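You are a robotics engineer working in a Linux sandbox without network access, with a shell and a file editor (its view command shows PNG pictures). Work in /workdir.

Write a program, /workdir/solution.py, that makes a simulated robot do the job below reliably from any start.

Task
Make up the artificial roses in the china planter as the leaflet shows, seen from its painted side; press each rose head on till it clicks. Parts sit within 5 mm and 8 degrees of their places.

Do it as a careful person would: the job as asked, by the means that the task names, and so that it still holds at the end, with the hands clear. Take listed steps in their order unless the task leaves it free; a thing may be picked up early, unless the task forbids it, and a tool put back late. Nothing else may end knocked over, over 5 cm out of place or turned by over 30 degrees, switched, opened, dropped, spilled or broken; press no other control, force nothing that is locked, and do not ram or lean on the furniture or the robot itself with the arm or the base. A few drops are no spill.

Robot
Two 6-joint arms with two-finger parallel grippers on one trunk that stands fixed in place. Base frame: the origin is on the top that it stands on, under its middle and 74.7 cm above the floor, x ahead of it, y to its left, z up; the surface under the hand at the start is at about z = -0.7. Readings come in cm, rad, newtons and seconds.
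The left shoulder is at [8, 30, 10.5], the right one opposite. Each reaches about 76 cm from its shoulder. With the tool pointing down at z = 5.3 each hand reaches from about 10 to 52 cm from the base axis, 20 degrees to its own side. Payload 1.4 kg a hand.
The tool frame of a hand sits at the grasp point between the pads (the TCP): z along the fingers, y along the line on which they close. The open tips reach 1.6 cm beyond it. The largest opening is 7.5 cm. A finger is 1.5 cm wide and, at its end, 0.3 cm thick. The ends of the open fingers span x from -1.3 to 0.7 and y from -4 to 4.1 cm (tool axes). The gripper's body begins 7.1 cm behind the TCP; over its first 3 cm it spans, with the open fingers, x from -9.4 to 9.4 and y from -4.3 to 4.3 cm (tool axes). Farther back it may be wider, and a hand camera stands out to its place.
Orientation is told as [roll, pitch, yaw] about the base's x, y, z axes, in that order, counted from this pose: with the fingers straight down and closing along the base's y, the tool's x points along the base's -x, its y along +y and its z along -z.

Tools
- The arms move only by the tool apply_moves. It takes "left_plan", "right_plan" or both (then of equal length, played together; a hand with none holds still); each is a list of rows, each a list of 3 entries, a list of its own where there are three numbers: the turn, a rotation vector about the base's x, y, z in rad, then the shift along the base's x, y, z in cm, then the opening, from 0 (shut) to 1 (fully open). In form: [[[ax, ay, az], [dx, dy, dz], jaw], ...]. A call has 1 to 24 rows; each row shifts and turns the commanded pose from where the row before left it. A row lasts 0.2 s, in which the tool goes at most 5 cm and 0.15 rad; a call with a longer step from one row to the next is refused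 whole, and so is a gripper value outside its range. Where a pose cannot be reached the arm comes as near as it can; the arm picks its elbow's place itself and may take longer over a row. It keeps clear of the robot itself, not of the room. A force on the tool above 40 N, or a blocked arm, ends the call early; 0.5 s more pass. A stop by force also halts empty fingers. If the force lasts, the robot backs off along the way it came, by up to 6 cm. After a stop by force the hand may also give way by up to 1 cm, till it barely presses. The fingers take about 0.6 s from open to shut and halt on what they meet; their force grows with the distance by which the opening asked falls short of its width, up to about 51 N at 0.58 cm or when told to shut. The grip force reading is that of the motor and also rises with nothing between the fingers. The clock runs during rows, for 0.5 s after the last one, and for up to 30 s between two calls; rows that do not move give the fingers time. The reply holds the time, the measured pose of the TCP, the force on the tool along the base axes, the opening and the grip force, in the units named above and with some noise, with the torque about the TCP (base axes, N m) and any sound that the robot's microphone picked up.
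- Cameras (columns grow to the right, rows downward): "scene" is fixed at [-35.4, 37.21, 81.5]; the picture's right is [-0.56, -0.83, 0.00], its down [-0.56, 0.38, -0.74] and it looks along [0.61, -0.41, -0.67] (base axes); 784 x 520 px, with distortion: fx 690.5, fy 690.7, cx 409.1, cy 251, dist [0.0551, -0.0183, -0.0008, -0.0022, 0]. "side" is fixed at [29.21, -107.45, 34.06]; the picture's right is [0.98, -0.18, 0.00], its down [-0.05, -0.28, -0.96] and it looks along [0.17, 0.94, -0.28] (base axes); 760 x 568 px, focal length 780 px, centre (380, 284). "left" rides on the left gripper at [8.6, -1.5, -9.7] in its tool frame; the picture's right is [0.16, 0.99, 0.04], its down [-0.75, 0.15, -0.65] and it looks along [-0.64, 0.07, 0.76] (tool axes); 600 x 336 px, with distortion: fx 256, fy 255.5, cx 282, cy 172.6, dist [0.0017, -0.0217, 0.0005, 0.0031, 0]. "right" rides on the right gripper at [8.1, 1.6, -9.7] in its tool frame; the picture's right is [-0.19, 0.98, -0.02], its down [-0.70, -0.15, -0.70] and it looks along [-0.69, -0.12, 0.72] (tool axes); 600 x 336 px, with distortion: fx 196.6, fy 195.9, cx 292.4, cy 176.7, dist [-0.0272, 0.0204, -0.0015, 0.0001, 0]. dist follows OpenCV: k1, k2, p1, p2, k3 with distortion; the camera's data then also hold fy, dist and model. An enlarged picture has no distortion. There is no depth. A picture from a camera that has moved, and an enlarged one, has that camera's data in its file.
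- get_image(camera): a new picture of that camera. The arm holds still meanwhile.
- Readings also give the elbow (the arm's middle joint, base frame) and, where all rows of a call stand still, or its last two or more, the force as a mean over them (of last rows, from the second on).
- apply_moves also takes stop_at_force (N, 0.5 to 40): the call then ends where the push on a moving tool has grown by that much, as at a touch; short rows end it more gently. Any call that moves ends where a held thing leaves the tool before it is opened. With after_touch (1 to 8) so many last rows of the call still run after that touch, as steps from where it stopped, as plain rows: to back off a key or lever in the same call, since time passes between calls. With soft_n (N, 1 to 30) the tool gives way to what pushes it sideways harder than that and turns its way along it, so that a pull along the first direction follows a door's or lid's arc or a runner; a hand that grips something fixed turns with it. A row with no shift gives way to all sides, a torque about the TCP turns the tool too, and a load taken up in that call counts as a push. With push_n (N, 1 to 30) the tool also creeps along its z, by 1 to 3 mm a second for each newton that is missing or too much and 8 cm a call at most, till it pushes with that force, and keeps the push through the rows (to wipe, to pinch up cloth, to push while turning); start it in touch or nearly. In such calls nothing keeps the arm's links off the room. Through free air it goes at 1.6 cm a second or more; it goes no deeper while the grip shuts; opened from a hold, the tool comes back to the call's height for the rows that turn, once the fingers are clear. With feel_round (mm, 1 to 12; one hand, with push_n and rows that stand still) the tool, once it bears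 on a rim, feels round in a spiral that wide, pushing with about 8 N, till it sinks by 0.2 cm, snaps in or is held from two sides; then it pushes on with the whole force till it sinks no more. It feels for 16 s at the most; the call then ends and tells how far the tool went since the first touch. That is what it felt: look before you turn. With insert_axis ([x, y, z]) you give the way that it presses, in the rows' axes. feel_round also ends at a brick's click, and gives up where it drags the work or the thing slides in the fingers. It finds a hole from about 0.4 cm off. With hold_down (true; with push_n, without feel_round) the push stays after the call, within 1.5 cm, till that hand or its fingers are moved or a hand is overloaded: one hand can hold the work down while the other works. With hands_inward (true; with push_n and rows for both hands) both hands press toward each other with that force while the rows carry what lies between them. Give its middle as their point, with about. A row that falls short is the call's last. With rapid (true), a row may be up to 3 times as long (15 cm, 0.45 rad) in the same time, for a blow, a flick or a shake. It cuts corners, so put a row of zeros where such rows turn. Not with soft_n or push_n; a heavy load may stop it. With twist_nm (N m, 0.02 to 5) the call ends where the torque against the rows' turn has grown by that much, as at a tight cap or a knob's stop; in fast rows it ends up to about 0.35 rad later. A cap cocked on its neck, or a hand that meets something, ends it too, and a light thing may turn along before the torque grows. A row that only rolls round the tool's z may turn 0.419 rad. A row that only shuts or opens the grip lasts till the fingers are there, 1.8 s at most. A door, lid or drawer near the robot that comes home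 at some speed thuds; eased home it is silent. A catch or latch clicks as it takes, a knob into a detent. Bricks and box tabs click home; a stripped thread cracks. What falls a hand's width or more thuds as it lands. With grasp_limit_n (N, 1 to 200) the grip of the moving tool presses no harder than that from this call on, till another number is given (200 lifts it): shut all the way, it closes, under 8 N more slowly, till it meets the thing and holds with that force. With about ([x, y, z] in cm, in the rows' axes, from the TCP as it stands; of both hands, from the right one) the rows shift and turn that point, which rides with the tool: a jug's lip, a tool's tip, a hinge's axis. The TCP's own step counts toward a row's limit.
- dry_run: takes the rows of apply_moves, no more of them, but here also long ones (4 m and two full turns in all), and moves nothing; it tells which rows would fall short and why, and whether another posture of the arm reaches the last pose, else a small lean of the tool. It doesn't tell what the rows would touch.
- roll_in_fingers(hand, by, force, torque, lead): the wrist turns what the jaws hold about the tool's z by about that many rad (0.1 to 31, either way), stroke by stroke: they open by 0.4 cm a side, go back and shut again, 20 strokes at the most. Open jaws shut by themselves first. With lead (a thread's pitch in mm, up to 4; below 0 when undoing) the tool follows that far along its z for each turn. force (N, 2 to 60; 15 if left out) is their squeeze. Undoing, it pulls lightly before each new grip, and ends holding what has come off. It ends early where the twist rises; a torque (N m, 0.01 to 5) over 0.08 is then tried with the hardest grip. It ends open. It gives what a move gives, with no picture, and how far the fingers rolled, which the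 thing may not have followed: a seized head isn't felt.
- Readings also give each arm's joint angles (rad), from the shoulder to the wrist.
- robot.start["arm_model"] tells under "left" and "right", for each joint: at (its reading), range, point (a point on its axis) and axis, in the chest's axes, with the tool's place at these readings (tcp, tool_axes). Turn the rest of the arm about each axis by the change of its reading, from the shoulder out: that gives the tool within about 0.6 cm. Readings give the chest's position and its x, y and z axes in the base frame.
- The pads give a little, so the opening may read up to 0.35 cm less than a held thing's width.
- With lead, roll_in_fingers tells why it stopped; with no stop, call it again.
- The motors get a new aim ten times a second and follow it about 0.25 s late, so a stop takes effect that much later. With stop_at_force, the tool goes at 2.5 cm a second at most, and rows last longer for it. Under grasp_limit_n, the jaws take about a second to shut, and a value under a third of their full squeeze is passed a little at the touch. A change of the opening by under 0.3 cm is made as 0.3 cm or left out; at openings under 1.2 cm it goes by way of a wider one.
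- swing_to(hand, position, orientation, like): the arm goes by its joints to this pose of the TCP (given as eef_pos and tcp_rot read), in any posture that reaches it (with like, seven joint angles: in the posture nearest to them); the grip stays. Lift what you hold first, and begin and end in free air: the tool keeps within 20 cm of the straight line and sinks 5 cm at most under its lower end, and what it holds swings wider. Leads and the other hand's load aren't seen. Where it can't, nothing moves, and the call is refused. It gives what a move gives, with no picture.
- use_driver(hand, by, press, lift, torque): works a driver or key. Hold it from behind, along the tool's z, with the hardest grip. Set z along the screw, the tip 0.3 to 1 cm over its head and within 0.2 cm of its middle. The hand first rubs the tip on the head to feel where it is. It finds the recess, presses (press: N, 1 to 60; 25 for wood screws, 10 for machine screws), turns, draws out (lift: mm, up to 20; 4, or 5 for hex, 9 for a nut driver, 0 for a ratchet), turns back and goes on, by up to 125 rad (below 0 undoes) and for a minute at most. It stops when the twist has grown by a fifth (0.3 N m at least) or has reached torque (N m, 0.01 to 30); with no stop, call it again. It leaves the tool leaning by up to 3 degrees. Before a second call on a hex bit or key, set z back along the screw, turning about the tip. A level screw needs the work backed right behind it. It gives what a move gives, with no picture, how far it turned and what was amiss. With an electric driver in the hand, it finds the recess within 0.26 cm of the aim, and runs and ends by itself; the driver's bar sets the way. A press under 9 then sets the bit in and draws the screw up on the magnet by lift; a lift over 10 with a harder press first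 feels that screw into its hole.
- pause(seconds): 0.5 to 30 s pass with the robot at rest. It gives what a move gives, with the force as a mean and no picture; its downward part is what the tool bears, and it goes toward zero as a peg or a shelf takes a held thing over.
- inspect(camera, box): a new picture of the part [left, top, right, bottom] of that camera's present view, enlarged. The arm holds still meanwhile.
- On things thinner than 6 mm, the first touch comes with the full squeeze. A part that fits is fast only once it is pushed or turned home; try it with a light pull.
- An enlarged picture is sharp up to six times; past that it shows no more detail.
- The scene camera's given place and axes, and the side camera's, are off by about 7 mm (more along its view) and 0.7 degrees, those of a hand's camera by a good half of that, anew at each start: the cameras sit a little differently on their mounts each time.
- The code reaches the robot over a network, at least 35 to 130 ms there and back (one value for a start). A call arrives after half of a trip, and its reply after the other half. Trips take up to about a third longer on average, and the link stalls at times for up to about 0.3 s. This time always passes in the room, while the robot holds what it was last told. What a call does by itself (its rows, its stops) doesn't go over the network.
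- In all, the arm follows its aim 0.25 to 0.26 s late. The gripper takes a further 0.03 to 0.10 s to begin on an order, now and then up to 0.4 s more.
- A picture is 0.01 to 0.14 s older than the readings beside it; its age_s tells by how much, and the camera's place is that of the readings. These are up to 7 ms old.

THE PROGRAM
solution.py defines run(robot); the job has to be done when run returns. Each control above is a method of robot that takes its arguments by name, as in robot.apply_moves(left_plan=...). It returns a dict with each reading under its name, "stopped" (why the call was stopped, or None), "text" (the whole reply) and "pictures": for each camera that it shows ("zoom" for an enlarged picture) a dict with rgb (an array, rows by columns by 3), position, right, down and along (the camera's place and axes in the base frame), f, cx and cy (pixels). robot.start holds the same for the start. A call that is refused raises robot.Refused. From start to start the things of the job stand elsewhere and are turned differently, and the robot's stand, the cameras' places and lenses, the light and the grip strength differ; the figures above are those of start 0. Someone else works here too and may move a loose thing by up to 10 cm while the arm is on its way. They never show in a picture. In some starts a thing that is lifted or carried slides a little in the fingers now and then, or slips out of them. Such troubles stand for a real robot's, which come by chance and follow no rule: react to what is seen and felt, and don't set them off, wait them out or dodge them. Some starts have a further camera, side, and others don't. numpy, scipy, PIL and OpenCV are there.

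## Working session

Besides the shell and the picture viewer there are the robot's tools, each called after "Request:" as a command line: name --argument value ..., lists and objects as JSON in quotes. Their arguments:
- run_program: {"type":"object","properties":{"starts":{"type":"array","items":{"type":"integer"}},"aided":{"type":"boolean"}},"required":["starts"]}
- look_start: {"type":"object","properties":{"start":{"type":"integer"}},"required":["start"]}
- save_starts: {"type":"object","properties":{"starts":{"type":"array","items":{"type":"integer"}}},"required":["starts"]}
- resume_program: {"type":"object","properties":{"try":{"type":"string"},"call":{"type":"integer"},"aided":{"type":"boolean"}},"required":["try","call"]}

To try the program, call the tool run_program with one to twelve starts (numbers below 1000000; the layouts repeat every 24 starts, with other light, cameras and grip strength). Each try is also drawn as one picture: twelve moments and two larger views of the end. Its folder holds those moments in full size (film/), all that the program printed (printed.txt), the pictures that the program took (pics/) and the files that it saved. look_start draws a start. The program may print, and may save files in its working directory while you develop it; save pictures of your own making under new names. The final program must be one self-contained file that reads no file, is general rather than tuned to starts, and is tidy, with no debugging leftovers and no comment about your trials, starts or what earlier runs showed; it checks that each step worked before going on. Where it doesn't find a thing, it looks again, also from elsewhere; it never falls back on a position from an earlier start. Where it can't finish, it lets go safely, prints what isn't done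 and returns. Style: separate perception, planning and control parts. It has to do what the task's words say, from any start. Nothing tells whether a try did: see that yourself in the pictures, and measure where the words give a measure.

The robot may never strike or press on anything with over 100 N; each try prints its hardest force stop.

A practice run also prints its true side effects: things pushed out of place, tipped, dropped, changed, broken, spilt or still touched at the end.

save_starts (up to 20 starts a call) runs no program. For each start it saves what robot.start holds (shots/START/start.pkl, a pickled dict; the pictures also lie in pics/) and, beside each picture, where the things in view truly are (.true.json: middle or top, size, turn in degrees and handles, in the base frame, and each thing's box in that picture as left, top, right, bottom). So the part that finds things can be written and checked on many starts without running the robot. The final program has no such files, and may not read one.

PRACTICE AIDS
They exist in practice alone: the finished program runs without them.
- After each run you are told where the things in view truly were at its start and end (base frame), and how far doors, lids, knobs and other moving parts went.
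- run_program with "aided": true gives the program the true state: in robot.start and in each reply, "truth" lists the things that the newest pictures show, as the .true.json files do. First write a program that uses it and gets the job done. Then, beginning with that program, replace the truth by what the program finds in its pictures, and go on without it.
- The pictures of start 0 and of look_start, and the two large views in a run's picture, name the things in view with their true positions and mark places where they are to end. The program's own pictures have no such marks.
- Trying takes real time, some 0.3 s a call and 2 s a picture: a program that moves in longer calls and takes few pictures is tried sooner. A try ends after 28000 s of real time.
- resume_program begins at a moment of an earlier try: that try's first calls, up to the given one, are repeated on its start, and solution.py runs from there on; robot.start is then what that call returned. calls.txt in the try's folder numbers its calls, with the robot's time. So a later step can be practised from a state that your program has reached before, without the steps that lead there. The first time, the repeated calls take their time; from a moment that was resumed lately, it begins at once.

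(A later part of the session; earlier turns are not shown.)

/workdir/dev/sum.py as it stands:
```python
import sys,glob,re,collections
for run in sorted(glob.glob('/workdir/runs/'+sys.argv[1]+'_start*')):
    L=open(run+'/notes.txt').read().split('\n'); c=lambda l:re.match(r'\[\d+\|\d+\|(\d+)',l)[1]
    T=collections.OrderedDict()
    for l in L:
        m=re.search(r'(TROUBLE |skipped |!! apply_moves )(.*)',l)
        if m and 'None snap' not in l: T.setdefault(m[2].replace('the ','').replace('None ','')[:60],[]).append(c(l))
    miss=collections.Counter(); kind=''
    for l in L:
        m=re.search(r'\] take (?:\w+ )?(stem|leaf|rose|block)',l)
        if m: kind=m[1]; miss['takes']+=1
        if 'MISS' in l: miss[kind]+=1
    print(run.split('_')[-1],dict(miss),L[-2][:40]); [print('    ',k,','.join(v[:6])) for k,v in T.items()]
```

Request:
run_program --starts '[168,170,171,174,175,177,178,179,183,184,185,186]' --aided true

```text
start 168: the program ran to its end; ended at 1468 s after 966 calls; force stops 0; side effects: none; picture: runs/043_start168/film.png
truly, at the start (base frame, cm): china planter middle [39.2, -20.8, 2.2], turned -81.0 degrees; stem block middle [23.0, -24.7, 2.4], turned -71.0 degrees; short flower stem middle [40.9, 13.1, 5.7], turned -80.0 degrees; medium flower stem middle [42.4, 5.0, 7.4], turned -80.0 degrees; leaf pair middle [50.2, 3.3, 0.2], turned -171.0 degrees; long flower stem middle [39.2, 21.3, 9.1], turned -80.0 degrees; leaf pair middle [14.9, 14.4, 0.2], turned 76.0 degrees; medium flower stem middle [40.2, 17.2, 7.4], turned -80.0 degrees; leaf pair middle [24.5, 30.1, 0.2], turned -115.0 degrees; short flower stem middle [41.6, 9.1, 5.7], turned -80.0 degrees; yellow rose head middle [50.1, -20.1, 1.0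], turned 112.0 degrees; white rose head middle [63.2, -41.9, 1.0], turned 136.0 degrees; blue rose head middle [34.6, -36.6, 1.0], turned 9.0 degrees; red rose head middle [56.5, -33.3, 1.0], turned 170.0 degrees; pink rose head middle [31.6, -48.1, 1.0], turned -133.0 degrees; rose planter leaflet middle [67.7, -8.5, 13.1], turned -79.0 degrees
truly, at the end (base frame, cm): china planter middle [39.2, -20.9, 2.2], turned -81.0 degrees; stem block middle [39.1, -20.8, 3.4], turned 99.0 degrees; short flower stem middle [37.5, -11.1, 6.1], turned -82.0 degrees; medium flower stem middle [39.9, -25.7, 7.8], turned -96.0 degrees; leaf pair middle [38.3, -15.9, 10.7], turned 99.0 degrees; long flower stem middle [39.1, -20.7, 9.5], turned -113.0 degrees; leaf pair middle [39.1, -20.7, 14.1], turned -80.0 degrees; medium flower stem middle [38.3, -15.9, 7.8], turned -97.0 degrees; leaf pair middle [39.9, -25.7, 10.7], turned -81.0 degrees; short flower stem middle [40.8, -30.5, 6.1], turned -97.0 degrees; yellow rose head middle [37.5, -11.1, 12.7], turned -121.0 degrees; white rose head middle [38.3, -15.9, 16.1], turned -138.0 degrees; blue rose head middle [39.1, -20.7, 19.4], turned 21.0 degrees; red rose head middle [39.9, -25.7, 16.1], turned -82.0 degrees; pink rose head middle [40.8, -30.5, 12.7], turned -105.0 degrees

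start 170: the program ran to its end; ended at 1203 s after 819 calls; force stops 0; side effects: none; picture: runs/043_start170/film.png
truly, at the start (base frame, cm): china planter middle [36.4, -1.9, 2.6], turned -97.0 degrees; stem block middle [20.1, -16.9, 2.7], turned -118.0 degrees; short flower stem middle [43.2, 9.7, 5.9], turned -90.0 degrees; medium flower stem middle [43.2, 21.5, 7.5], turned -90.0 degrees; leaf pair middle [48.6, 8.9, 0.7], turned -15.0 degrees; long flower stem middle [42.9, 25.4, 9.1], turned -90.0 degrees; leaf pair middle [18.4, 14.2, 0.7], turned -142.0 degrees; medium flower stem middle [43.2, 13.6, 7.5], turned -90.0 degrees; leaf pair middle [26.0, 36.9, 0.7], turned -82.0 degrees; short flower stem middle [43.2, 17.5, 5.9], turned -90.0 degrees; blue rose head middle [39.5, -49.5, 2.4], turned -38.0 degrees; yellow rose head middle [15.3, -36.6, 1.5], turned -121.0 degrees; white rose head middle [44.7, -28.2, 1.5], turned -9.0 degrees; red rose head middle [34.7, -35.7, 2.4], turned -149.0 degrees; pink rose head middle [46.7, -59.8, 1.5], turned -97.0 degrees; rose planter leaflet middle [64.1, -8.9, 13.6], turned -91.0 degrees
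truly, at the end (base frame, cm): china planter middle [36.4, -1.9, 2.6], turned -97.0 degrees; stem block middle [36.4, -1.9, 3.7], turned -97.0 degrees; short flower stem middle [35.3, -11.1, 6.3], turned -52.0 degrees; medium flower stem middle [37.0, 2.8, 7.9], turned -156.0 degrees; leaf pair middle [35.8, -6.4, 10.6], turned -99.0 degrees; long flower stem middle [36.5, -1.9, 9.5], turned -142.0 degrees; leaf pair middle [37.0, 2.8, 10.6], turned 82.0 degrees; medium flower stem middle [35.7, -6.4, 7.9], turned -82.0 degrees; leaf pair middle [36.5, -1.9, 13.8], turned -100.0 degrees; short flower stem middle [37.6, 7.4, 6.3], turned -112.0 degrees; blue rose head middle [37.6, 7.4, 12.5], turned 25.0 degrees; yellow rose head middle [37.0, 2.8, 15.7], turned -180.0 degrees; white rose head middle [36.5, -1.9, 18.9], turned 42.0 degrees; red rose head middle [35.7, -6.4, 15.7], turned -68.0 degrees; pink rose head middle [35.3, -11.1, 12.5], turned 17.0 degrees

start 171: the program ran to its end; ended at 1397 s after 887 calls; force stops 0; side effects: none; picture: runs/043_start171/film.png
truly, at the start (base frame, cm): china planter middle [40.7, -20.7, 2.5], turned -82.0 degrees; stem block middle [26.8, -23.5, 2.7], turned 82.0 degrees; short flower stem middle [37.9, 15.5, 6.3], turned -77.0 degrees; medium flower stem middle [39.8, 6.7, 8.1], turned -77.0 degrees; leaf pair middle [18.9, -6.4, 0.4], turned -80.0 degrees; long flower stem middle [36.6, 19.8, 9.9], turned -77.0 degrees; leaf pair middle [21.5, 25.2, 0.4], turned -69.0 degrees; medium flower stem middle [40.8, 2.4, 8.1], turned -77.0 degrees; leaf pair middle [49.7, -10.3, 0.4], turned -153.0 degrees; short flower stem middle [38.8, 11.1, 6.3], turned -77.0 degrees; blue rose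 head middle [48.3, -40.1, 2.3], turned -7.0 degrees; pink rose head middle [23.3, -41.8, 1.2], turned -22.0 degrees; red rose head middle [31.0, -66.0, 1.2], turned 122.0 degrees; yellow rose head middle [65.9, -42.6, 1.2], turned 86.0 degrees; white rose head middle [27.1, -53.4, 1.2], turned 47.0 degrees
truly, at the end (base frame, cm): china planter middle [40.7, -20.7, 2.5], turned -82.0 degrees; stem block middle [40.6, -20.6, 3.7], turned 98.0 degrees; short flower stem middle [39.1, -10.0, 6.7], turned -97.0 degrees; medium flower stem middle [39.8, -15.4, 8.5], turned -81.0 degrees; leaf pair middle [39.7, -15.4, 11.7], turned -82.0 degrees; long flower stem middle [40.6, -20.7, 10.3], turned -127.0 degrees; leaf pair middle [41.3, -25.8, 11.7], turned -81.0 degrees; medium flower stem middle [41.3, -25.8, 8.5], turned -97.0 degrees; leaf pair middle [40.6, -20.7, 15.3], turned -81.0 degrees; short flower stem middle [42.2, -31.1, 6.7], turned -113.0 degrees; blue rose head middle [39.1, -10.0, 13.8], turned 14.0 degrees; pink rose head middle [39.8, -15.4, 17.4], turned 139.0 degrees; red rose head middle [40.6, -20.7, 21.1], turned -133.0 degrees; yellow rose head middle [41.3, -25.8, 17.4], turned 125.0 degrees; white rose head middle [42.3, -30.9, 13.8], turned 99.0 degrees

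start 174: the program ran to its end; ended at 1315 s after 863 calls; force stops 0; side effects: none; picture: runs/043_start174/film.png
truly, at the start (base frame, cm): china planter middle [39.4, 4.2, 2.1], turned -109.0 degrees; stem block middle [23.0, 4.7, 2.3], turned -130.0 degrees; short flower stem middle [47.2, 38.2, 5.9], turned -94.0 degrees; medium flower stem middle [46.2, 25.0, 7.7], turned -94.0 degrees; leaf pair middle [20.6, 29.6, 0.0], turned 81.0 degrees; long flower stem middle [47.2, 42.7, 9.4], turned -94.0 degrees; leaf pair middle [17.4, 39.9, 0.0], turned -99.0 degrees; medium flower stem middle [46.8, 33.8, 7.7], turned -94.0 degrees; leaf pair middle [32.9, 55.1, 0.0], turned 65.0 degrees; short flower stem middle [46.5, 29.4, 5.9], turned -94.0 degrees; blue rose head middle [48.0, -14.7, 0.9], turned 160.0 degrees; yellow rose head middle [47.8, -5.3, 0.9], turned -48.0 degrees; white rose head middle [21.9, -16.2, 0.9], turned -134.0 degrees; red rose head middle [30.7, -30.2, 1.9], turned 96.0 degrees; pink rose head middle [30.7, -36.9, 1.9], turned 130.0 degrees; rose planter leaflet middle [66.8, 3.3, 11.8], turned -89.0 degrees
truly, at the end (base frame, cm): china planter middle [39.4, 4.2, 2.1], turned -109.0 degrees; stem block middle [39.4, 4.1, 3.3], turned -109.0 degrees; short flower stem middle [42.9, 14.1, 6.3], turned -124.0 degrees; medium flower stem middle [41.1, 9.1, 8.1], turned -124.0 degrees; leaf pair middle [37.5, -0.9, 11.2], turned 72.0 degrees; long flower stem middle [39.3, 4.2, 9.9], turned -153.0 degrees; leaf pair middle [39.3, 4.2, 14.7], turned -110.0 degrees; medium flower stem middle [37.6, -0.9, 8.1], turned -124.0 degrees; leaf pair middle [41.1, 9.2, 11.2], turned 71.0 degrees; short flower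 stem middle [36.0, -5.8, 6.3], turned -109.0 degrees; blue rose head middle [42.9, 14.1, 13.3], turned -163.0 degrees; yellow rose head middle [41.1, 9.1, 16.9], turned 161.0 degrees; white rose head middle [39.4, 4.2, 20.5], turned -143.0 degrees; red rose head middle [37.6, -0.9, 16.9], turned 166.0 degrees; pink rose head middle [36.0, -5.8, 13.3], turned -101.0 degrees

start 175: the program ran to its end; ended at 1315 s after 900 calls; force stops 0; side effects: none; picture: runs/043_start175/film.png
truly, at the start (base frame, cm): china planter middle [39.2, 7.6, 2.7], turned -71.0 degrees; stem block middle [20.3, 23.4, 2.9], turned 87.0 degrees; short flower stem middle [40.6, 36.4, 6.2], turned -90.0 degrees; medium flower stem middle [40.5, 23.9, 7.8], turned -90.0 degrees; leaf pair middle [55.6, 42.2, 0.8], turned 152.0 degrees; long flower stem middle [40.3, 40.4, 9.5], turned -90.0 degrees; leaf pair middle [29.9, 49.7, 0.8], turned -36.0 degrees; medium flower stem middle [40.6, 32.3, 7.8], turned -90.0 degrees; leaf pair middle [53.3, 30.3, 0.8], turned -104.0 degrees; short flower stem middle [40.6, 28.2, 6.2], turned -90.0 degrees; blue rose head middle [17.4, -21.1, 1.6], turned 87.0 degrees; yellow rose head middle [43.8, -21.5, 1.6], turned -128.0 degrees; white rose head middle [33.1, -46.3, 1.6], turned -34.0 degrees; red rose head middle [47.9, -37.0, 1.6], turned 173.0 degrees; pink rose head middle [17.3, -28.3, 1.6], turned -20.0 degrees; rose planter leaflet middle [60.7, 2.7, 12.8], turned -82.0 degrees
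truly, at the end (base frame, cm): china planter middle [39.2, 7.6, 2.7], turned -71.0 degrees; stem block middle [39.2, 7.6, 3.9], turned 109.0 degrees; short flower stem middle [42.3, -1.6, 6.6], turned -146.0 degrees; medium flower stem middle [37.6, 12.1, 8.2], turned -146.0 degrees; leaf pair middle [40.7, 2.9, 11.1], turned 107.0 degrees; long flower stem middle [39.1, 7.5, 9.9], turned -131.0 degrees; leaf pair middle [37.6, 12.2, 11.1], turned -73.0 degrees; medium flower stem middle [40.7, 2.9, 8.2], turned -87.0 degrees; leaf pair middle [39.1, 7.5, 14.3], turned -73.0 degrees; short flower stem middle [36.1, 16.7, 6.6], turned -102.0 degrees; blue rose head middle [36.1, 16.7, 13.0], turned 96.0 degrees; yellow rose head middle [37.6, 12.1, 16.3], turned -125.0 degrees; white rose head middle [39.1, 7.5, 19.6], turned 14.0 degrees; red rose head middle [40.7, 2.9, 16.3], turned -154.0 degrees; pink rose head middle [42.3, -1.6, 13.0], turned 65.0 degrees

start 177: the program ran to its end; ended at 1247 s after 877 calls; force stops 0; side effects: none; picture: runs/043_start177/film.png
truly, at the start (base frame, cm): china planter middle [48.2, 18.9, 2.3], turned -89.0 degrees; stem block middle [31.2, 24.0, 2.5], turned 79.0 degrees; short flower stem middle [50.7, 55.2, 6.0], turned -96.0 degrees; medium flower stem middle [49.7, 46.7, 7.7], turned -96.0 degrees; leaf pair middle [41.6, 64.2, 0.3], turned -73.0 degrees; long flower stem middle [50.8, 59.4, 9.4], turned -96.0 degrees; leaf pair middle [14.4, 41.2, 0.3], turned -133.0 degrees; medium flower stem middle [50.2, 50.9, 7.7], turned -96.0 degrees; leaf pair middle [35.3, 46.4, 1.3], turned -92.0 degrees; short flower stem middle [49.2, 42.5, 6.0], turned -96.0 degrees; blue rose head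 middle [49.6, -8.0, 1.2], turned 128.0 degrees; pink rose head middle [39.5, -3.3, 2.2], turned -100.0 degrees; red rose head middle [35.7, -29.4, 1.2], turned -8.0 degrees; yellow rose head middle [41.1, -16.3, 2.2], turned 134.0 degrees; white rose head middle [25.2, -3.0, 1.2], turned -59.0 degrees
truly, at the end (base frame, cm): china planter middle [48.2, 18.9, 2.3], turned -89.0 degrees; stem block middle [48.3, 18.9, 3.5], turned 91.0 degrees; short flower stem middle [48.6, 8.7, 6.4], turned -119.0 degrees; medium flower stem middle [48.2, 24.0, 8.1], turned -145.0 degrees; leaf pair middle [48.4, 13.8, 11.0], turned -90.0 degrees; long flower stem middle [48.4, 18.9, 9.8], turned -153.0 degrees; leaf pair middle [48.3, 18.9, 14.5], turned 92.0 degrees; medium flower stem middle [48.5, 13.8, 8.1], turned -120.0 degrees; leaf pair middle [48.2, 23.9, 11.0], turned -88.0 degrees; short flower stem middle [48.1, 29.0, 6.4], turned -104.0 degrees; blue rose head middle [48.1, 29.0, 13.1], turned 147.0 degrees; pink rose head middle [48.2, 24.0, 16.5], turned -98.0 degrees; red rose head middle [48.4, 18.9, 20.0], turned 36.0 degrees; yellow rose head middle [48.5, 13.8, 16.5], turned 137.0 degrees; white rose head middle [48.6, 8.7, 13.1], turned -84.0 degrees

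start 178: the program ran to its end; ended at 1317 s after 900 calls; force stops 0; side effects: none; picture: runs/043_start178/film.png
truly, at the start (base frame, cm): china planter middle [43.8, -1.7, 2.9], turned 84.0 degrees; stem block middle [16.8, -11.4, 3.1], turned 90.0 degrees; short flower stem middle [43.2, 30.4, 6.7], turned -95.0 degrees; medium flower stem middle [42.5, 21.7, 8.4], turned -95.0 degrees; leaf pair middle [49.2, 20.4, 0.9], turned -27.0 degrees; long flower stem middle [43.3, 34.8, 10.2], turned -95.0 degrees; leaf pair middle [31.3, 35.2, 1.9], turned 78.0 degrees; medium flower stem middle [42.9, 26.0, 8.4], turned -95.0 degrees; leaf pair middle [30.3, 3.8, 0.9], turned -90.0 degrees; short flower stem middle [42.2, 17.3, 6.7], turned -95.0 degrees; blue rose head middle [39.5, -47.6, 1.7], turned -32.0 degrees; pink rose head middle [31.9, -33.1, 2.8], turned -162.0 degrees; red rose head middle [27.5, -39.5, 2.8], turned 31.0 degrees; yellow rose head middle [29.9, -3.7, 1.7], turned -20.0 degrees; white rose head middle [46.0, -35.1, 1.7], turned -61.0 degrees; rose planter leaflet middle [62.9, -4.6, 12.9], turned -92.0 degrees
truly, at the end (base frame, cm): china planter middle [43.8, -1.7, 2.9], turned 84.0 degrees; stem block middle [43.9, -1.7, 4.2], turned 84.0 degrees; short flower stem middle [44.9, 8.8, 7.1], turned -125.0 degrees; medium flower stem middle [43.4, -6.8, 8.9], turned -141.0 degrees; leaf pair middle [43.9, -1.6, 15.5], turned -95.0 degrees; long flower stem middle [43.9, -1.7, 10.6], turned -127.0 degrees; leaf pair middle [44.5, 3.6, 11.9], turned 84.0 degrees; medium flower stem middle [44.5, 3.6, 8.9], turned -141.0 degrees; leaf pair middle [43.4, -6.8, 11.9], turned -95.0 degrees; short flower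 stem middle [42.8, -11.9, 7.1], turned -111.0 degrees; blue rose head middle [42.8, -11.9, 14.0], turned 22.0 degrees; pink rose head middle [43.4, -6.8, 17.6], turned -139.0 degrees; red rose head middle [43.9, -1.7, 21.1], turned 114.0 degrees; yellow rose head middle [44.5, 3.6, 17.6], turned -40.0 degrees; white rose head middle [44.9, 8.8, 14.0], turned 8.0 degrees

start 179: the program ran to its end; ended at 1254 s after 837 calls; force stops 0; side effects: none; picture: runs/043_start179/film.png
truly, at the start (base frame, cm): china planter middle [34.5, -10.6, 2.4], turned -94.0 degrees; stem block middle [18.5, -9.7, 2.6], turned -87.0 degrees; short flower stem middle [44.3, 25.0, 6.1], turned -96.0 degrees; medium flower stem middle [43.4, 16.3, 7.9], turned -96.0 degrees; leaf pair middle [26.8, 37.9, 0.4], turned 104.0 degrees; long flower stem middle [44.5, 29.3, 9.6], turned -96.0 degrees; leaf pair middle [28.8, 10.9, 0.4], turned 27.0 degrees; medium flower stem middle [42.9, 12.0, 7.9], turned -96.0 degrees; leaf pair middle [46.5, 2.7, 0.4], turned 167.0 degrees; short flower stem middle [43.9, 20.6, 6.1], turned -96.0 degrees; yellow rose head middle [15.9, -35.0, 1.2], turned 125.0 degrees; white rose head middle [45.7, -36.4, 1.2], turned -86.0 degrees; blue rose head middle [32.1, -38.9, 2.2], turned 144.0 degrees; red rose head middle [34.7, -30.3, 2.2], turned 80.0 degrees; pink rose head middle [25.7, -59.9, 1.2], turned 117.0 degrees; rose planter leaflet middle [62.5, -9.9, 12.7], turned -98.0 degrees
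truly, at the end (base frame, cm): china planter middle [34.5, -10.6, 2.4], turned -94.0 degrees; stem block middle [34.5, -10.6, 3.6], turned -94.0 degrees; short flower stem middle [33.8, -20.9, 6.5], turned -110.0 degrees; medium flower stem middle [34.9, -5.3, 8.3], turned -139.0 degrees; leaf pair middle [34.6, -10.6, 14.9], turned -95.0 degrees; long flower stem middle [34.6, -10.6, 10.1], turned -140.0 degrees; leaf pair middle [34.9, -5.3, 11.3], turned 86.0 degrees; medium flower stem middle [34.2, -15.7, 8.3], turned -49.0 degrees; leaf pair middle [34.2, -15.8, 11.3], turned 85.0 degrees; short flower stem middle [35.3, -0.3, 6.5], turned -124.0 degrees; yellow rose head middle [35.3, -0.3, 13.4], turned -87.0 degrees; white rose head middle [34.9, -5.3, 17.0], turned -17.0 degrees; blue rose head middle [34.6, -10.6, 20.5], turned -135.0 degrees; red rose head middle [34.2, -15.7, 17.0], turned 60.0 degrees; pink rose head middle [33.8, -20.9, 13.4], turned -125.0 degrees

start 183: the program ran to its end; ended at 2779 s after 1966 calls; force stops 0; side effects: none; picture: runs/043_start183/film.png
truly, at the start (base frame, cm): china planter middle [41.0, -4.7, 3.0], turned -94.0 degrees; stem block middle [22.8, -10.6, 3.2], turned -115.0 degrees; short flower stem middle [38.8, 26.3, 6.8], turned -81.0 degrees; medium flower stem middle [41.0, 13.4, 8.6], turned -81.0 degrees; leaf pair middle [32.3, 37.6, 1.0], turned -91.0 degrees; long flower stem middle [37.9, 30.3, 10.4], turned -81.0 degrees; leaf pair middle [49.6, 4.6, 1.0], turned 0.0 degrees; medium flower stem middle [39.7, 22.2, 8.6], turned -81.0 degrees; leaf pair middle [15.4, 16.2, 1.0], turned 178.0 degrees; short flower stem middle [40.2, 17.5, 6.8], turned -81.0 degrees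; blue rose head middle [52.5, -14.5, 1.8], turned 69.0 degrees; pink rose head middle [56.3, -37.6, 1.8], turned 166.0 degrees; white rose head middle [26.6, -32.7, 1.8], turned -54.0 degrees; yellow rose head middle [46.7, -38.9, 2.9], turned -93.0 degrees; red rose head middle [39.2, -47.3, 2.9], turned 113.0 degrees; rose planter leaflet middle [66.6, -2.8, 13.8], turned -82.0 degrees
truly, at the end (base frame, cm): china planter middle [41.9, -11.5, 3.0], turned -94.0 degrees; stem block middle [28.7, -4.5, 2.7], turned -86.0 degrees; short flower stem middle [38.8, 26.3, 6.8], turned -81.0 degrees; medium flower stem middle [41.0, 13.4, 8.6], turned -81.0 degrees; leaf pair middle [32.3, 37.6, 1.0], turned -91.0 degrees; long flower stem middle [37.9, 30.3, 10.4], turned -81.0 degrees; leaf pair middle [49.6, 4.6, 1.0], turned 0.0 degrees; medium flower stem middle [39.7, 22.2, 8.6], turned -81.0 degrees; leaf pair middle [15.4, 16.2, 1.0], turned 178.0 degrees; short flower stem middle [40.2, 17.5, 6.8], turned -81.0 degrees; blue rose head middle [52.5, -14.5, 1.8], turned 69.0 degrees; pink rose head middle [56.3, -37.6, 1.8], turned 166.0 degrees; white rose head middle [26.6, -32.7, 1.8], turned -54.0 degrees; yellow rose head middle [46.7, -38.9, 2.9], turned -93.0 degrees; red rose head middle [39.2, -47.3, 2.9], turned 113.0 degrees
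The roses are not made up: the block was not found
Not done: the block is not in its place
Not done: the long stem is not in its place
Not done: the medium stem is not in its place
Not done: the medium stem is not in its place
Not done: the short stem is not in its place
Not done: the short stem is not in its place
Not done: the leaf is not in its place
Not done: the leaf is not in its place
Not done: the leaf is not in its place
Not done: the blue rose is not in its place
Not done: the red rose is not in its place
Not done: the pink rose is not in its place
Not done: the yellow rose is not in its place
Not done: the white rose is not in its place

start 184: the program ran to its end; ended at 1559 s after 1066 calls; force stops 0; side effects: none; picture: runs/043_start184/film.png
truly, at the start (base frame, cm): china planter middle [35.2, 10.8, 2.2], turned 102.0 degrees; stem block middle [23.6, 6.9, 2.4], turned 90.0 degrees; short flower stem middle [40.3, 45.0, 5.9], turned -86.0 degrees; medium flower stem middle [41.1, 32.3, 7.6], turned -86.0 degrees; leaf pair middle [16.5, 43.5, 0.3], turned -173.0 degrees; long flower stem middle [39.8, 49.2, 9.3], turned -86.0 degrees; leaf pair middle [44.3, 59.8, 0.3], turned -20.0 degrees; medium flower stem middle [40.6, 40.8, 7.6], turned -86.0 degrees; leaf pair middle [18.0, 30.3, 0.3], turned -48.0 degrees; short flower stem middle [40.9, 36.6, 5.9], turned -86.0 degrees; blue rose head middle [28.8, -39.5, 1.1], turned -180.0 degrees; pink rose head middle [34.3, -14.3, 2.1], turned 153.0 degrees; white rose head middle [42.2, -15.0, 2.1], turned -90.0 degrees; yellow rose head middle [45.9, -3.6, 1.1], turned -161.0 degrees; red rose head middle [17.9, -12.6, 1.1], turned 76.0 degrees; rose planter leaflet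 middle [64.2, -1.3, 12.9], turned -82.0 degrees
truly, at the end (base frame, cm): china planter middle [35.2, 10.8, 2.2], turned 102.0 degrees; stem block middle [35.3, 10.7, 3.4], turned 102.0 degrees; short flower stem middle [33.1, 20.6, 6.3], turned -123.0 degrees; medium flower stem middle [36.4, 5.8, 8.0], turned -153.0 degrees; leaf pair middle [34.2, 15.6, 10.9], turned 100.0 degrees; long flower stem middle [35.3, 10.7, 9.7], turned -153.0 degrees; leaf pair middle [36.4, 5.7, 10.9], turned -80.0 degrees; medium flower stem middle [34.2, 15.6, 8.0], turned -168.0 degrees; leaf pair middle [35.3, 10.7, 14.3], turned -77.0 degrees; short flower stem middle [37.3, 1.0, 6.3], turned -170.0 degrees; blue rose head middle [37.3, 1.0, 12.9], turned -122.0 degrees; pink rose head middle [36.4, 5.8, 16.4], turned 120.0 degrees; white rose head middle [35.3, 10.7, 19.8], turned -93.0 degrees; yellow rose head middle [34.2, 15.6, 16.4], turned 167.0 degrees; red rose head middle [33.1, 20.6, 12.9], turned 106.0 degrees

start 185: the program ran to its end; ended at 1465 s after 1002 calls; force stops 0; side effects: none; picture: runs/043_start185/film.png
truly, at the start (base frame, cm): china planter middle [45.3, -18.5, 2.8], turned -99.0 degrees; stem block middle [23.4, -16.0, 3.1], turned 115.0 degrees; short flower stem middle [45.6, 16.0, 6.7], turned -96.0 degrees; medium flower stem middle [44.2, 2.5, 8.5], turned -96.0 degrees; leaf pair middle [60.7, 11.2, 0.7], turned 3.0 degrees; long flower stem middle [45.8, 20.5, 10.4], turned -96.0 degrees; leaf pair middle [39.7, 29.3, 0.7], turned 111.0 degrees; medium flower stem middle [45.1, 11.5, 8.5], turned -96.0 degrees; leaf pair middle [29.6, 3.7, 1.8], turned -89.0 degrees; short flower stem middle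 [44.6, 7.0, 6.7], turned -96.0 degrees; blue rose head middle [13.3, -51.4, 1.6], turned 108.0 degrees; pink rose head middle [33.3, -45.2, 2.7], turned 116.0 degrees; white rose head middle [19.0, -35.9, 1.6], turned -111.0 degrees; yellow rose head middle [29.4, -33.2, 1.6], turned 29.0 degrees; red rose head middle [33.6, -60.1, 2.7], turned -65.0 degrees; rose planter leaflet middle [62.7, -20.7, 13.3], turned -95.0 degrees
truly, at the end (base frame, cm): china planter middle [45.3, -18.5, 2.8], turned -99.0 degrees; stem block middle [45.3, -18.4, 4.1], turned 81.0 degrees; short flower stem middle [43.7, -29.0, 7.1], turned -129.0 degrees; medium flower stem middle [46.2, -13.2, 9.0], turned -114.0 degrees; leaf pair middle [44.3, -23.6, 12.1], turned -97.0 degrees; long flower stem middle [45.3, -18.4, 10.8], turned -144.0 degrees; leaf pair middle [45.2, -18.4, 15.8], turned -101.0 degrees; medium flower stem middle [44.4, -23.7, 9.0], turned -130.0 degrees; leaf pair middle [46.2, -13.2, 12.1], turned -99.0 degrees; short flower stem middle [46.9, -7.9, 7.1], turned -128.0 degrees; blue rose head middle [46.9, -7.9, 14.3], turned 168.0 degrees; pink rose head middle [46.2, -13.2, 17.9], turned -150.0 degrees; white rose head middle [45.2, -18.4, 21.6], turned 0.0 degrees; yellow rose head middle [44.4, -23.7, 17.9], turned 91.0 degrees; red rose head middle [43.7, -29.0, 14.3], turned 27.0 degrees

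start 186: the program ran to its end; ended at 1283 s after 864 calls; force stops 0; side effects: none; picture: runs/043_start186/film.png
truly, at the start (base frame, cm): china planter middle [38.9, 1.3, 2.3], turned 97.0 degrees; stem block middle [14.9, -5.1, 2.5], turned 90.0 degrees; short flower stem middle [39.4, 34.3, 6.1], turned -85.0 degrees; medium flower stem middle [40.6, 21.0, 7.9], turned -85.0 degrees; leaf pair middle [45.6, 30.5, 0.2], turned 172.0 degrees; leaf pair middle [21.9, 38.1, 0.2], turned -167.0 degrees; medium flower stem middle [39.8, 29.9, 7.9], turned -85.0 degrees; leaf pair middle [17.2, 19.9, 0.2], turned 49.0 degrees; short flower stem middle [40.2, 25.4, 6.1], turned -85.0 degrees; yellow rose head middle [52.0, -13.2, 1.1], turned -85.0 degrees; white rose head middle [27.8, 3.8, 1.1], turned -17.0 degrees; blue rose head middle [52.0, -46.2, 1.1], turned -144.0 degrees; red rose head middle [27.3, -9.9, 1.1], turned -64.0 degrees; pink rose head middle [16.8, -45.5, 1.1], turned 11.0 degrees; rose planter leaflet middle [64.8, 1.7, 11.8], turned -88.0 degrees
truly, at the end (base frame, cm): china planter middle [38.9, 1.3, 2.3], turned 97.0 degrees; stem block middle [38.9, 1.2, 3.6], turned 97.0 degrees; short flower stem middle [37.7, 11.9, 6.5], turned -115.0 degrees; medium flower stem middle [39.5, -4.1, 8.4], turned -68.0 degrees; leaf pair middle [38.8, 1.2, 15.1], turned -86.0 degrees; long flower stem middle [38.8, 1.2, 10.2], turned -129.0 degrees; leaf pair middle [38.1, 6.4, 11.5], turned 96.0 degrees; medium flower stem middle [38.2, 6.4, 8.4], turned -158.0 degrees; leaf pair middle [39.4, -4.0, 11.5], turned -83.0 degrees; short flower stem middle [40.1, -9.2, 6.5], turned -98.0 degrees; yellow rose head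 middle [40.1, -9.2, 13.6], turned -59.0 degrees; white rose head middle [39.5, -4.1, 17.2], turned -82.0 degrees; blue rose head middle [38.8, 1.2, 20.9], turned -63.0 degrees; red rose head middle [38.2, 6.4, 17.2], turned -68.0 degrees; pink rose head middle [37.7, 11.9, 13.6], turned 171.0 degrees
```

```bash
cd /workdir; python3 dev/sum.py 043 | cut -c1-220; grep -n "TROUBLE\|take\|!!" runs/043_start183/notes.txt | cut -c1-170 | head -60
```

```text
start168 {'takes': 20, 'stem': 1} [1442|109|966] END 309 MB
     pink rose is not where it was 786
     no free way for right arm 869
start170 {'takes': 15, 'stem': 1, 'leaf': 2} [1178|69|819] END 294 MB
start171 {'takes': 17, 'leaf': 1} [1374|133|887] END 294 MB
     stopped in row 5 (right hand): held thing left tool; command 692
     pink rose slipped out of fingers 694
     stopped in row 1 (right hand): held thing left tool; command 711
     right arm stopped short: stopped in row 1 (right hand): held 713
start174 {'takes': 17, 'stem': 1, 'leaf': 2} [1275|77|863] END 320 MB
     no free way for left arm 73
start175 {'takes': 16, 'stem': 1, 'leaf': 6, 'rose': 4} [1241|75|900] END 318 MB
start177 {'takes': 15, 'stem': 1, 'leaf': 2, 'rose': 2} [1217|70|877] END 317 MB
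start178 {'takes': 16, 'stem': 1, 'leaf': 3, 'rose': 3} [1254|71|900] END 298 MB
     hand did not get to leaf 501,516
start179 {'takes': 16, 'leaf': 1, 'rose': 1} [1219|94|837] END 301 MB
start183 {'takes': 2} [1922|139|1966] END 320 MB
     stopped in row 7 (right hand): held thing left tool; command 297
     block slipped out of fingers 299
     block was not found 470,626,775,1034,1191,1348
     block is not where it was 878
     no free way for left arm 1721
start184 {'takes': 17, 'stem': 1, 'leaf': 14, 'rose': 1} [1501|82|1066] END 305 MB
     leaf is not where it was 501
     leaf did not find medium stem 622,736
start185 {'takes': 19, 'rose': 1} [1424|80|1002] END 303 MB
     stopped in row 7 (right hand): held thing left tool; command 755
     red rose slipped out of fingers 757
start186 {'takes': 16, 'stem': 1, 'leaf': 1, 'rose': 2} [1262|70|864] END 308 MB
     pink rose is not where it was 662
44:[385|47|286] take block -0.81 right tilt 0.35 [0.   0.   6.14] [ 22.31 -10.55   0.3 ] None
49:[402|47|297]   !! apply_moves stopped in row 7 (right hand): the held thing left the tool; the commanded pose is now the measured one None
50:[403|47|299] TROUBLE the block slipped out of the fingers
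59:[575|56|470] TROUBLE the block was not found
67:[722|65|626] TROUBLE the block was not found
75:[864|73|775] TROUBLE the block was not found
82:[963|79|874] take block -0.91 right tilt 0.35 [0.   0.   6.28] [28.47 -4.76 -0.2 ] None
84:[968|79|878] TROUBLE the block is not where it was
92:[1106|88|1034] TROUBLE the block was not found
100:[1252|96|1191] TROUBLE the block was not found
108:[1390|105|1348] TROUBLE the block was not found
116:[1530|114|1506] TROUBLE the block was not found
124:[1659|122|1657] TROUBLE the block was not found
133:[1787|130|1811] TROUBLE the block was not found
141:[1920|139|1965] TROUBLE the block was not found
```

View /workdir/runs/043_start183/film.png

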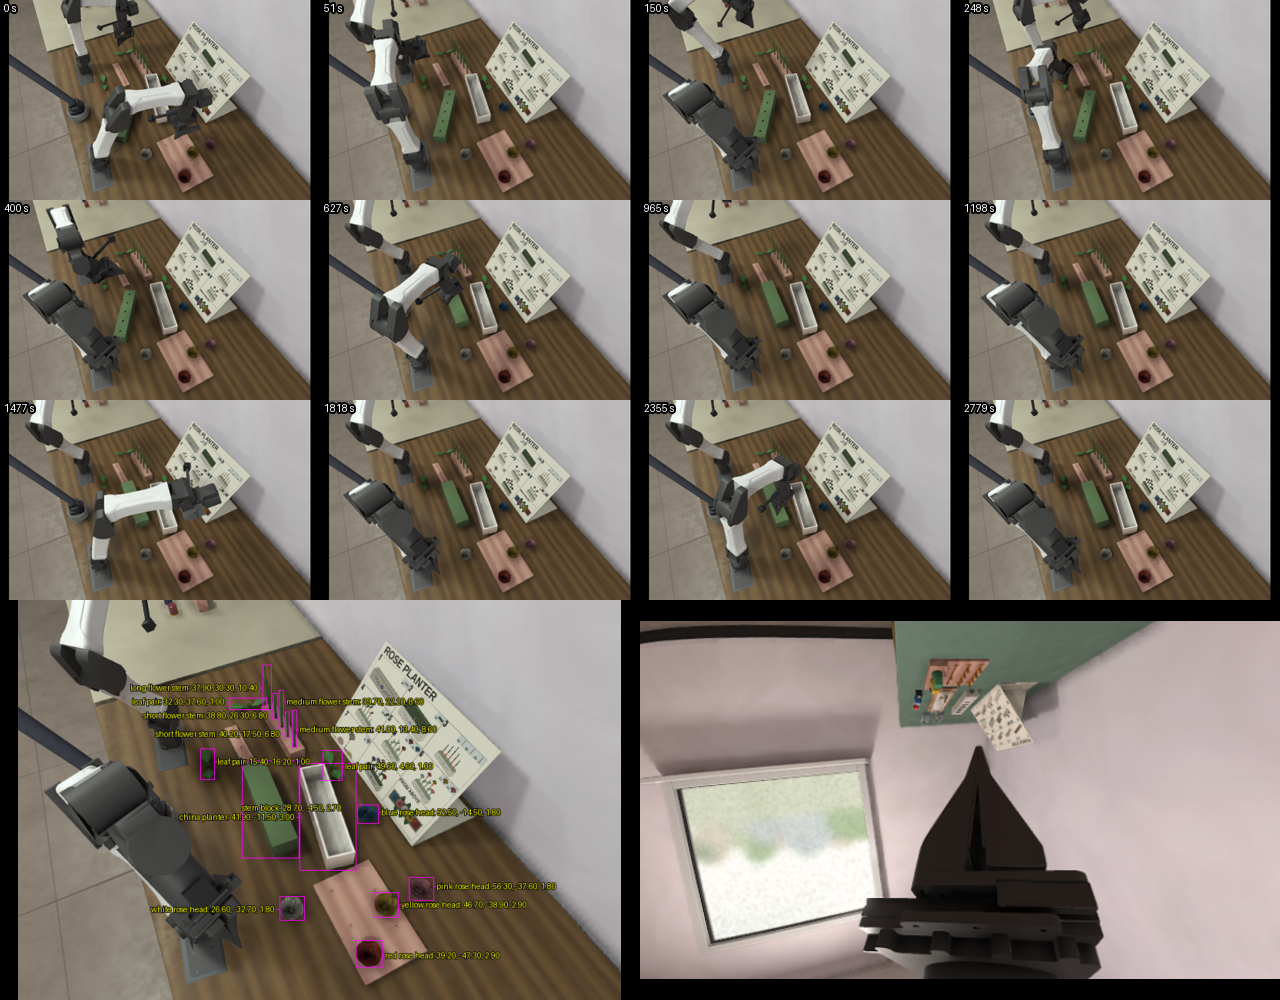

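```bash
cd /workdir && ls runs | wc -l; grep -l "" runs/0[2-4]*/notes.txt | wc -l; grep -H "slipped out" runs/*/notes.txt | sed 's/runs.//; s/.notes.txt.*the \(.*\) slipped.*/ \1/' | tr '\n' ';'; echo; cat src/15_kit.py
```

```text
131
105
030_start2 yellow rose;030_start8 leaf;030_start8 leaf;032_start100 pink rose;032_start119 leaf;032_start97 long stem;033_start128 block;042_start165 leaf;042_start165 leaf;043_start171 pink rose;043_start183 block;043_start185 red rose;


# ---- The kit at its nominal size. A part's origin is the middle of its foot; x is its long way ----

PLANTER, PLANTER_WALL, PLANTER_FLOOR = np.array([26.5, 6.5, 5.7]), 0.55, 1.0
BLOCK, HOLE_RADIUS, HOLES = np.array([25.1, 5.1, 6.1]), 0.435, 4.95 * np.arange(-2, 3)
STEM_HEIGHT = {"short stem": 11.65, "medium stem": 15.0, "long stem": 18.4}
STEM_ROW = ("short stem", "medium stem", "long stem", "medium stem", "short stem")
STEM_RADIUS, TIP_RADIUS, COLLAR_DEPTH = 0.33, 0.25, 5.3
HUB_RADIUS, HUB_HEIGHT, BORE_RADIUS = 0.635, 1.6, 0.305
BLADE = np.array([[0.65, 0.05, 0.42], [1.3, 0.45, 0.7], [2.0, 0.91, 1.02], [2.7, 1.28, 1.3], [3.4, 1.4, 1.51],
                  [4.1, 1.18, 1.65], [4.8, 0.67, 1.73], [5.55, 0.05, 1.76]])
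CALYX_RADIUS, CALYX_HEIGHT, SOCKET_DEPTH = 0.6, 1.1, 1.0
PETALS = ((1.3, 1.1), (2.35, 2.0), (2.0, 2.9), (1.15, 3.5))
ROSE_COLOURS = ("red", "pink", "yellow", "blue", "white")
BOARD_HEIGHT = 1.5          # the kit's flat boards may lie anywhere on the table
RACK, RACK_FLOOR, RACK_HOLES = np.array([21.5, 3.6, 3.8]), 0.6, 4.16 * np.arange(-2, 3)


def ring(radius, z, count, x=0.0):
    return radius * heading(np.linspace(0, 2 * math.pi, count + 1)) + [x, 0, z]


def revolved(*profile):
    return np.vstack([ring(radius, z, 10) for radius, z in profile])


def rectangle(size, z):
    return np.array([[1, 1, 0], [-1, 1, 0], [-1, -1, 0], [1, -1, 0], [1, 1, 0]]) * size / 2 + [0, 0, z]


def box_lines(size):
    foot, top = rectangle(size, 0), rectangle(size, size[2])
    return [foot, top, *np.stack([foot, top], 1)[:4]]


class Shape:
    """What a kind of part looks like, and the room that it takes.

    pieces are convex bodies (colour, corners), lines its sharp edges, rods (radius, from z, to z) its
    cylinders, whose outline depends on the view, and bulk (z, half sizes, radius) a rounded box round it.
    Edges are looked for every spacing cm; ragged ones less often, and less strictly.
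    """

    def __init__(self, pieces, lines, rods, bulk, spacing, ragged=()):
        self.pieces, self.bulk, self.spacing, self.wedges, self.clouds = pieces, bulk, spacing, [], {}
        self.corners = np.vstack([corners for _, corners in pieces])
        for colour, corners in pieces:
            hull = ConvexHull(corners)
            self.wedges.append(np.unique(hull.equations.round(5), axis=0) * [1, 1, 1, -1])
            faces = corners[hull.simplices]
            areas = np.cumsum(length(np.cross(faces[:, 1] - faces[:, 0], faces[:, 2] - faces[:, 0])))
            faces = faces[np.searchsorted(areas, np.linspace(0, areas[-1], int(np.clip(2 * areas[-1], 20, 90))))]
            cloud = np.einsum("ij,ijk->ik", RANDOM.dirichlet(np.ones(3), len(faces)), faces)
            self.clouds[colour] = np.vstack([self.clouds.get(colour, np.zeros((0, 3))), cloud])
        points, tangents = [], []
        for line, step in [(line, spacing) for line in lines] + [(line, 0.6) for line in ragged]:
            for a, b in zip(line, line[1:]):
                count = max(1, round(length(b - a) / step))
                points.extend(a + (b - a) * (np.arange(count)[:, None] + 0.5) / count)
                tangents.extend([step * unit(b - a)] * count)
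        self.points, self.tangents = np.array(points), np.array(tangents)
        self.rods = np.array([(radius, z) for radius, low, high in rods
                              for z in np.linspace(low, high, 4 + int((high - low) / spacing))]).reshape(-1, 2)

    def edges(self, eye):
        """Points on the edges that an eye may see, and from each the step along its edge to the next."""
        facing = unit(eye * [1, 1, 0]) * np.minimum(self.rods[:, :1] / max(length(eye[:2]), 1e-6), 1)
        beside = np.cross(UP, unit(eye * [1, 1, 0])) * np.sqrt(1 - length(facing) ** 2 + 1e-9)[:, None]
        flanks = [self.rods[:, :1] * (facing + side * beside) + self.rods[:, 1:] * UP for side in (1, -1)]
        upward = np.tile(self.spacing * UP, (2 * len(self.rods), 1))
        return np.vstack([self.points, *flanks]), np.vstack([self.tangents, upward])


def planter_shape():
    outer, inner = rectangle(PLANTER - 0.1, 0), rectangle(PLANTER - 2 * PLANTER_WALL, 0)
    walls = [np.vstack([outer[k:k + 2], inner[k:k + 2]]) for k in range(4)]
    pieces = [("china", np.vstack([base, base + UP * height]))
              for base, height in zip(walls + [outer], [PLANTER[2] - 0.1] * 4 + [PLANTER_FLOOR])]
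    return Shape(pieces, box_lines(PLANTER - [0.1, 0.1, 0.05]), [], (PLANTER[2] / 2, PLANTER / 2, 0.0), 0.9)


def block_shape():
    lines = box_lines(BLOCK) + [ring(HOLE_RADIUS, BLOCK[2], 16, x) for x in HOLES]
    return Shape([("green", np.vstack(lines[:2]))], lines, [], (BLOCK[2] / 2, BLOCK / 2, 0.0), 0.9)


def stem_shape(height):
    neck = height - (COLLAR_DEPTH if height > 13 else 2.5)
    pieces = [("green", revolved((STEM_RADIUS, 0.1), (STEM_RADIUS, neck - 0.4))),
              ("green", revolved((TIP_RADIUS, neck - 0.4), (TIP_RADIUS, height - 0.1)))]
    lines = [ring(0.21, 0, 10), ring(0.18, height, 10)]
    if height > 13:
        pieces.append(("green", revolved((STEM_RADIUS, neck - 0.55), (0.53, neck - 0.2), (0.53, neck))))
        lines.append(ring(0.53, neck, 12))
    rods = [(STEM_RADIUS, 0.3, neck - 0.7), (TIP_RADIUS, neck + 0.2, height - 0.2)]
    return Shape(pieces, lines, rods, (height / 2, (0, 0, height / 2 - 0.4), 0.4), 0.25)


def leaf_shape():
    blade = np.vstack([BLADE, BLADE[::-1] * [1, -1, 1]])
    blades = [blade, blade * [-1, -1, 1]]
    pieces = [("green", revolved((HUB_RADIUS, 0), (HUB_RADIUS, HUB_HEIGHT)))]
    pieces += [("green", np.vstack([outline, outline - 0.06 * UP])) for outline in blades]
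    lines = [ring(HUB_RADIUS, 0, 30), ring(HUB_RADIUS, HUB_HEIGHT, 20), ring(BORE_RADIUS, HUB_HEIGHT, 14)]
    rods = [(HUB_RADIUS, 0.05, 0.25), (HUB_RADIUS, 0.3, 0.55), (HUB_RADIUS, 0.65, 1.5)]
    return Shape(pieces, lines, rods, (1.0, (4.5, 0.45, 0), 1.0), 0.2, blades)


def rose_shape(colour):
    pieces = [("green", revolved((CALYX_RADIUS, 0), (CALYX_RADIUS, CALYX_HEIGHT))), (colour, revolved(*PETALS))]
    return Shape(pieces, [ring(CALYX_RADIUS, 0, 20)], [(CALYX_RADIUS, 0.08, 0.8)], (1.75, (0.45, 0.45, 0), 1.75), 0.2)


SHAPES = {"planter": planter_shape(), "block": block_shape(), "leaf": leaf_shape(),
          **{name: stem_shape(height) for name, height in STEM_HEIGHT.items()},
          **{colour + " rose": rose_shape(colour) for colour in ROSE_COLOURS}}
REST_POSES = {"planter": [np.eye(3)], "block": [np.eye(3)], "stem": [np.eye(3), rot_y(1.55), rot_y(-1.55)],
              "leaf": rot_x(np.array([0, 1.08, -1.08, math.pi])),
              "rose": [np.eye(3), *rot_exp(np.kron([[0.8], [1.57]], heading(np.arange(6) * math.pi / 3))), rot_x(math.pi)]}
FLAT_POSES = {"block": [np.eye(3)], "stem": [rot_y(math.pi / 2)], "leaf": [np.eye(3), rot_x(math.pi)],
              "rose": [np.eye(3), rot_x(math.pi)]}


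class Part:
    """One thing of the kit, and where it is believed to be."""

    form = np.eye(3)            # how it is squashed, in its own frame

    def __init__(self, name, place, scale=1.0):
        self.name, self.kind, self.shape = name, name.split()[-1], SHAPES[name]
        self.pose, self.scale = place, scale

    def at(self, points):
        return apply(self.pose, self.scale * np.asarray(points, float) @ self.form)

    def local(self, points):
        return apply(inverse(self.pose), points) @ np.linalg.inv(self.scale * self.form)

    @property
    def axis(self):
        return self.pose[:3, 2]

    @property
    def foot(self):
        return self.pose[:3, 3]

    @property
    def middle(self):
        return self.at(UP * self.shape.bulk[0])

    @property
    def top(self):
        return self.at(UP * 2 * self.shape.bulk[0])

    def extent(self):
        """A few points that span the part."""
        z, half, radius = self.shape.bulk
        return self.at(np.unique(grid(*[(-1, 1)] * 3) * (np.array(half) + 0.4 * radius * (radius > 1)), axis=0) + UP * z)

    def solid(self):
        _, half, radius = self.shape.bulk
        return pose(self.pose[:3, :3], self.middle), self.scale * np.array(half), self.scale * radius

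    def balls(self):
        """Balls that cover the part, in its own frame."""
        z, half, radius = self.shape.bulk
        inset = min(min(half), 1.0)
        centres = grid(*[np.linspace(inset - h, h - inset, 1 + int(1.5 * (h - inset) + 0.4)) for h in half])
        return self.scale * np.c_[centres + UP * z, np.full(len(centres), radius + inset)]

    def wedges(self):
        turn = np.linalg.inv(self.form) @ self.pose[:3, :3].T
        normals = [planes[:, :3] @ turn for planes in self.shape.wedges]
        return [np.c_[n, self.scale * planes[:, 3] + n @ self.foot] for n, planes in zip(normals, self.shape.wedges)]
```

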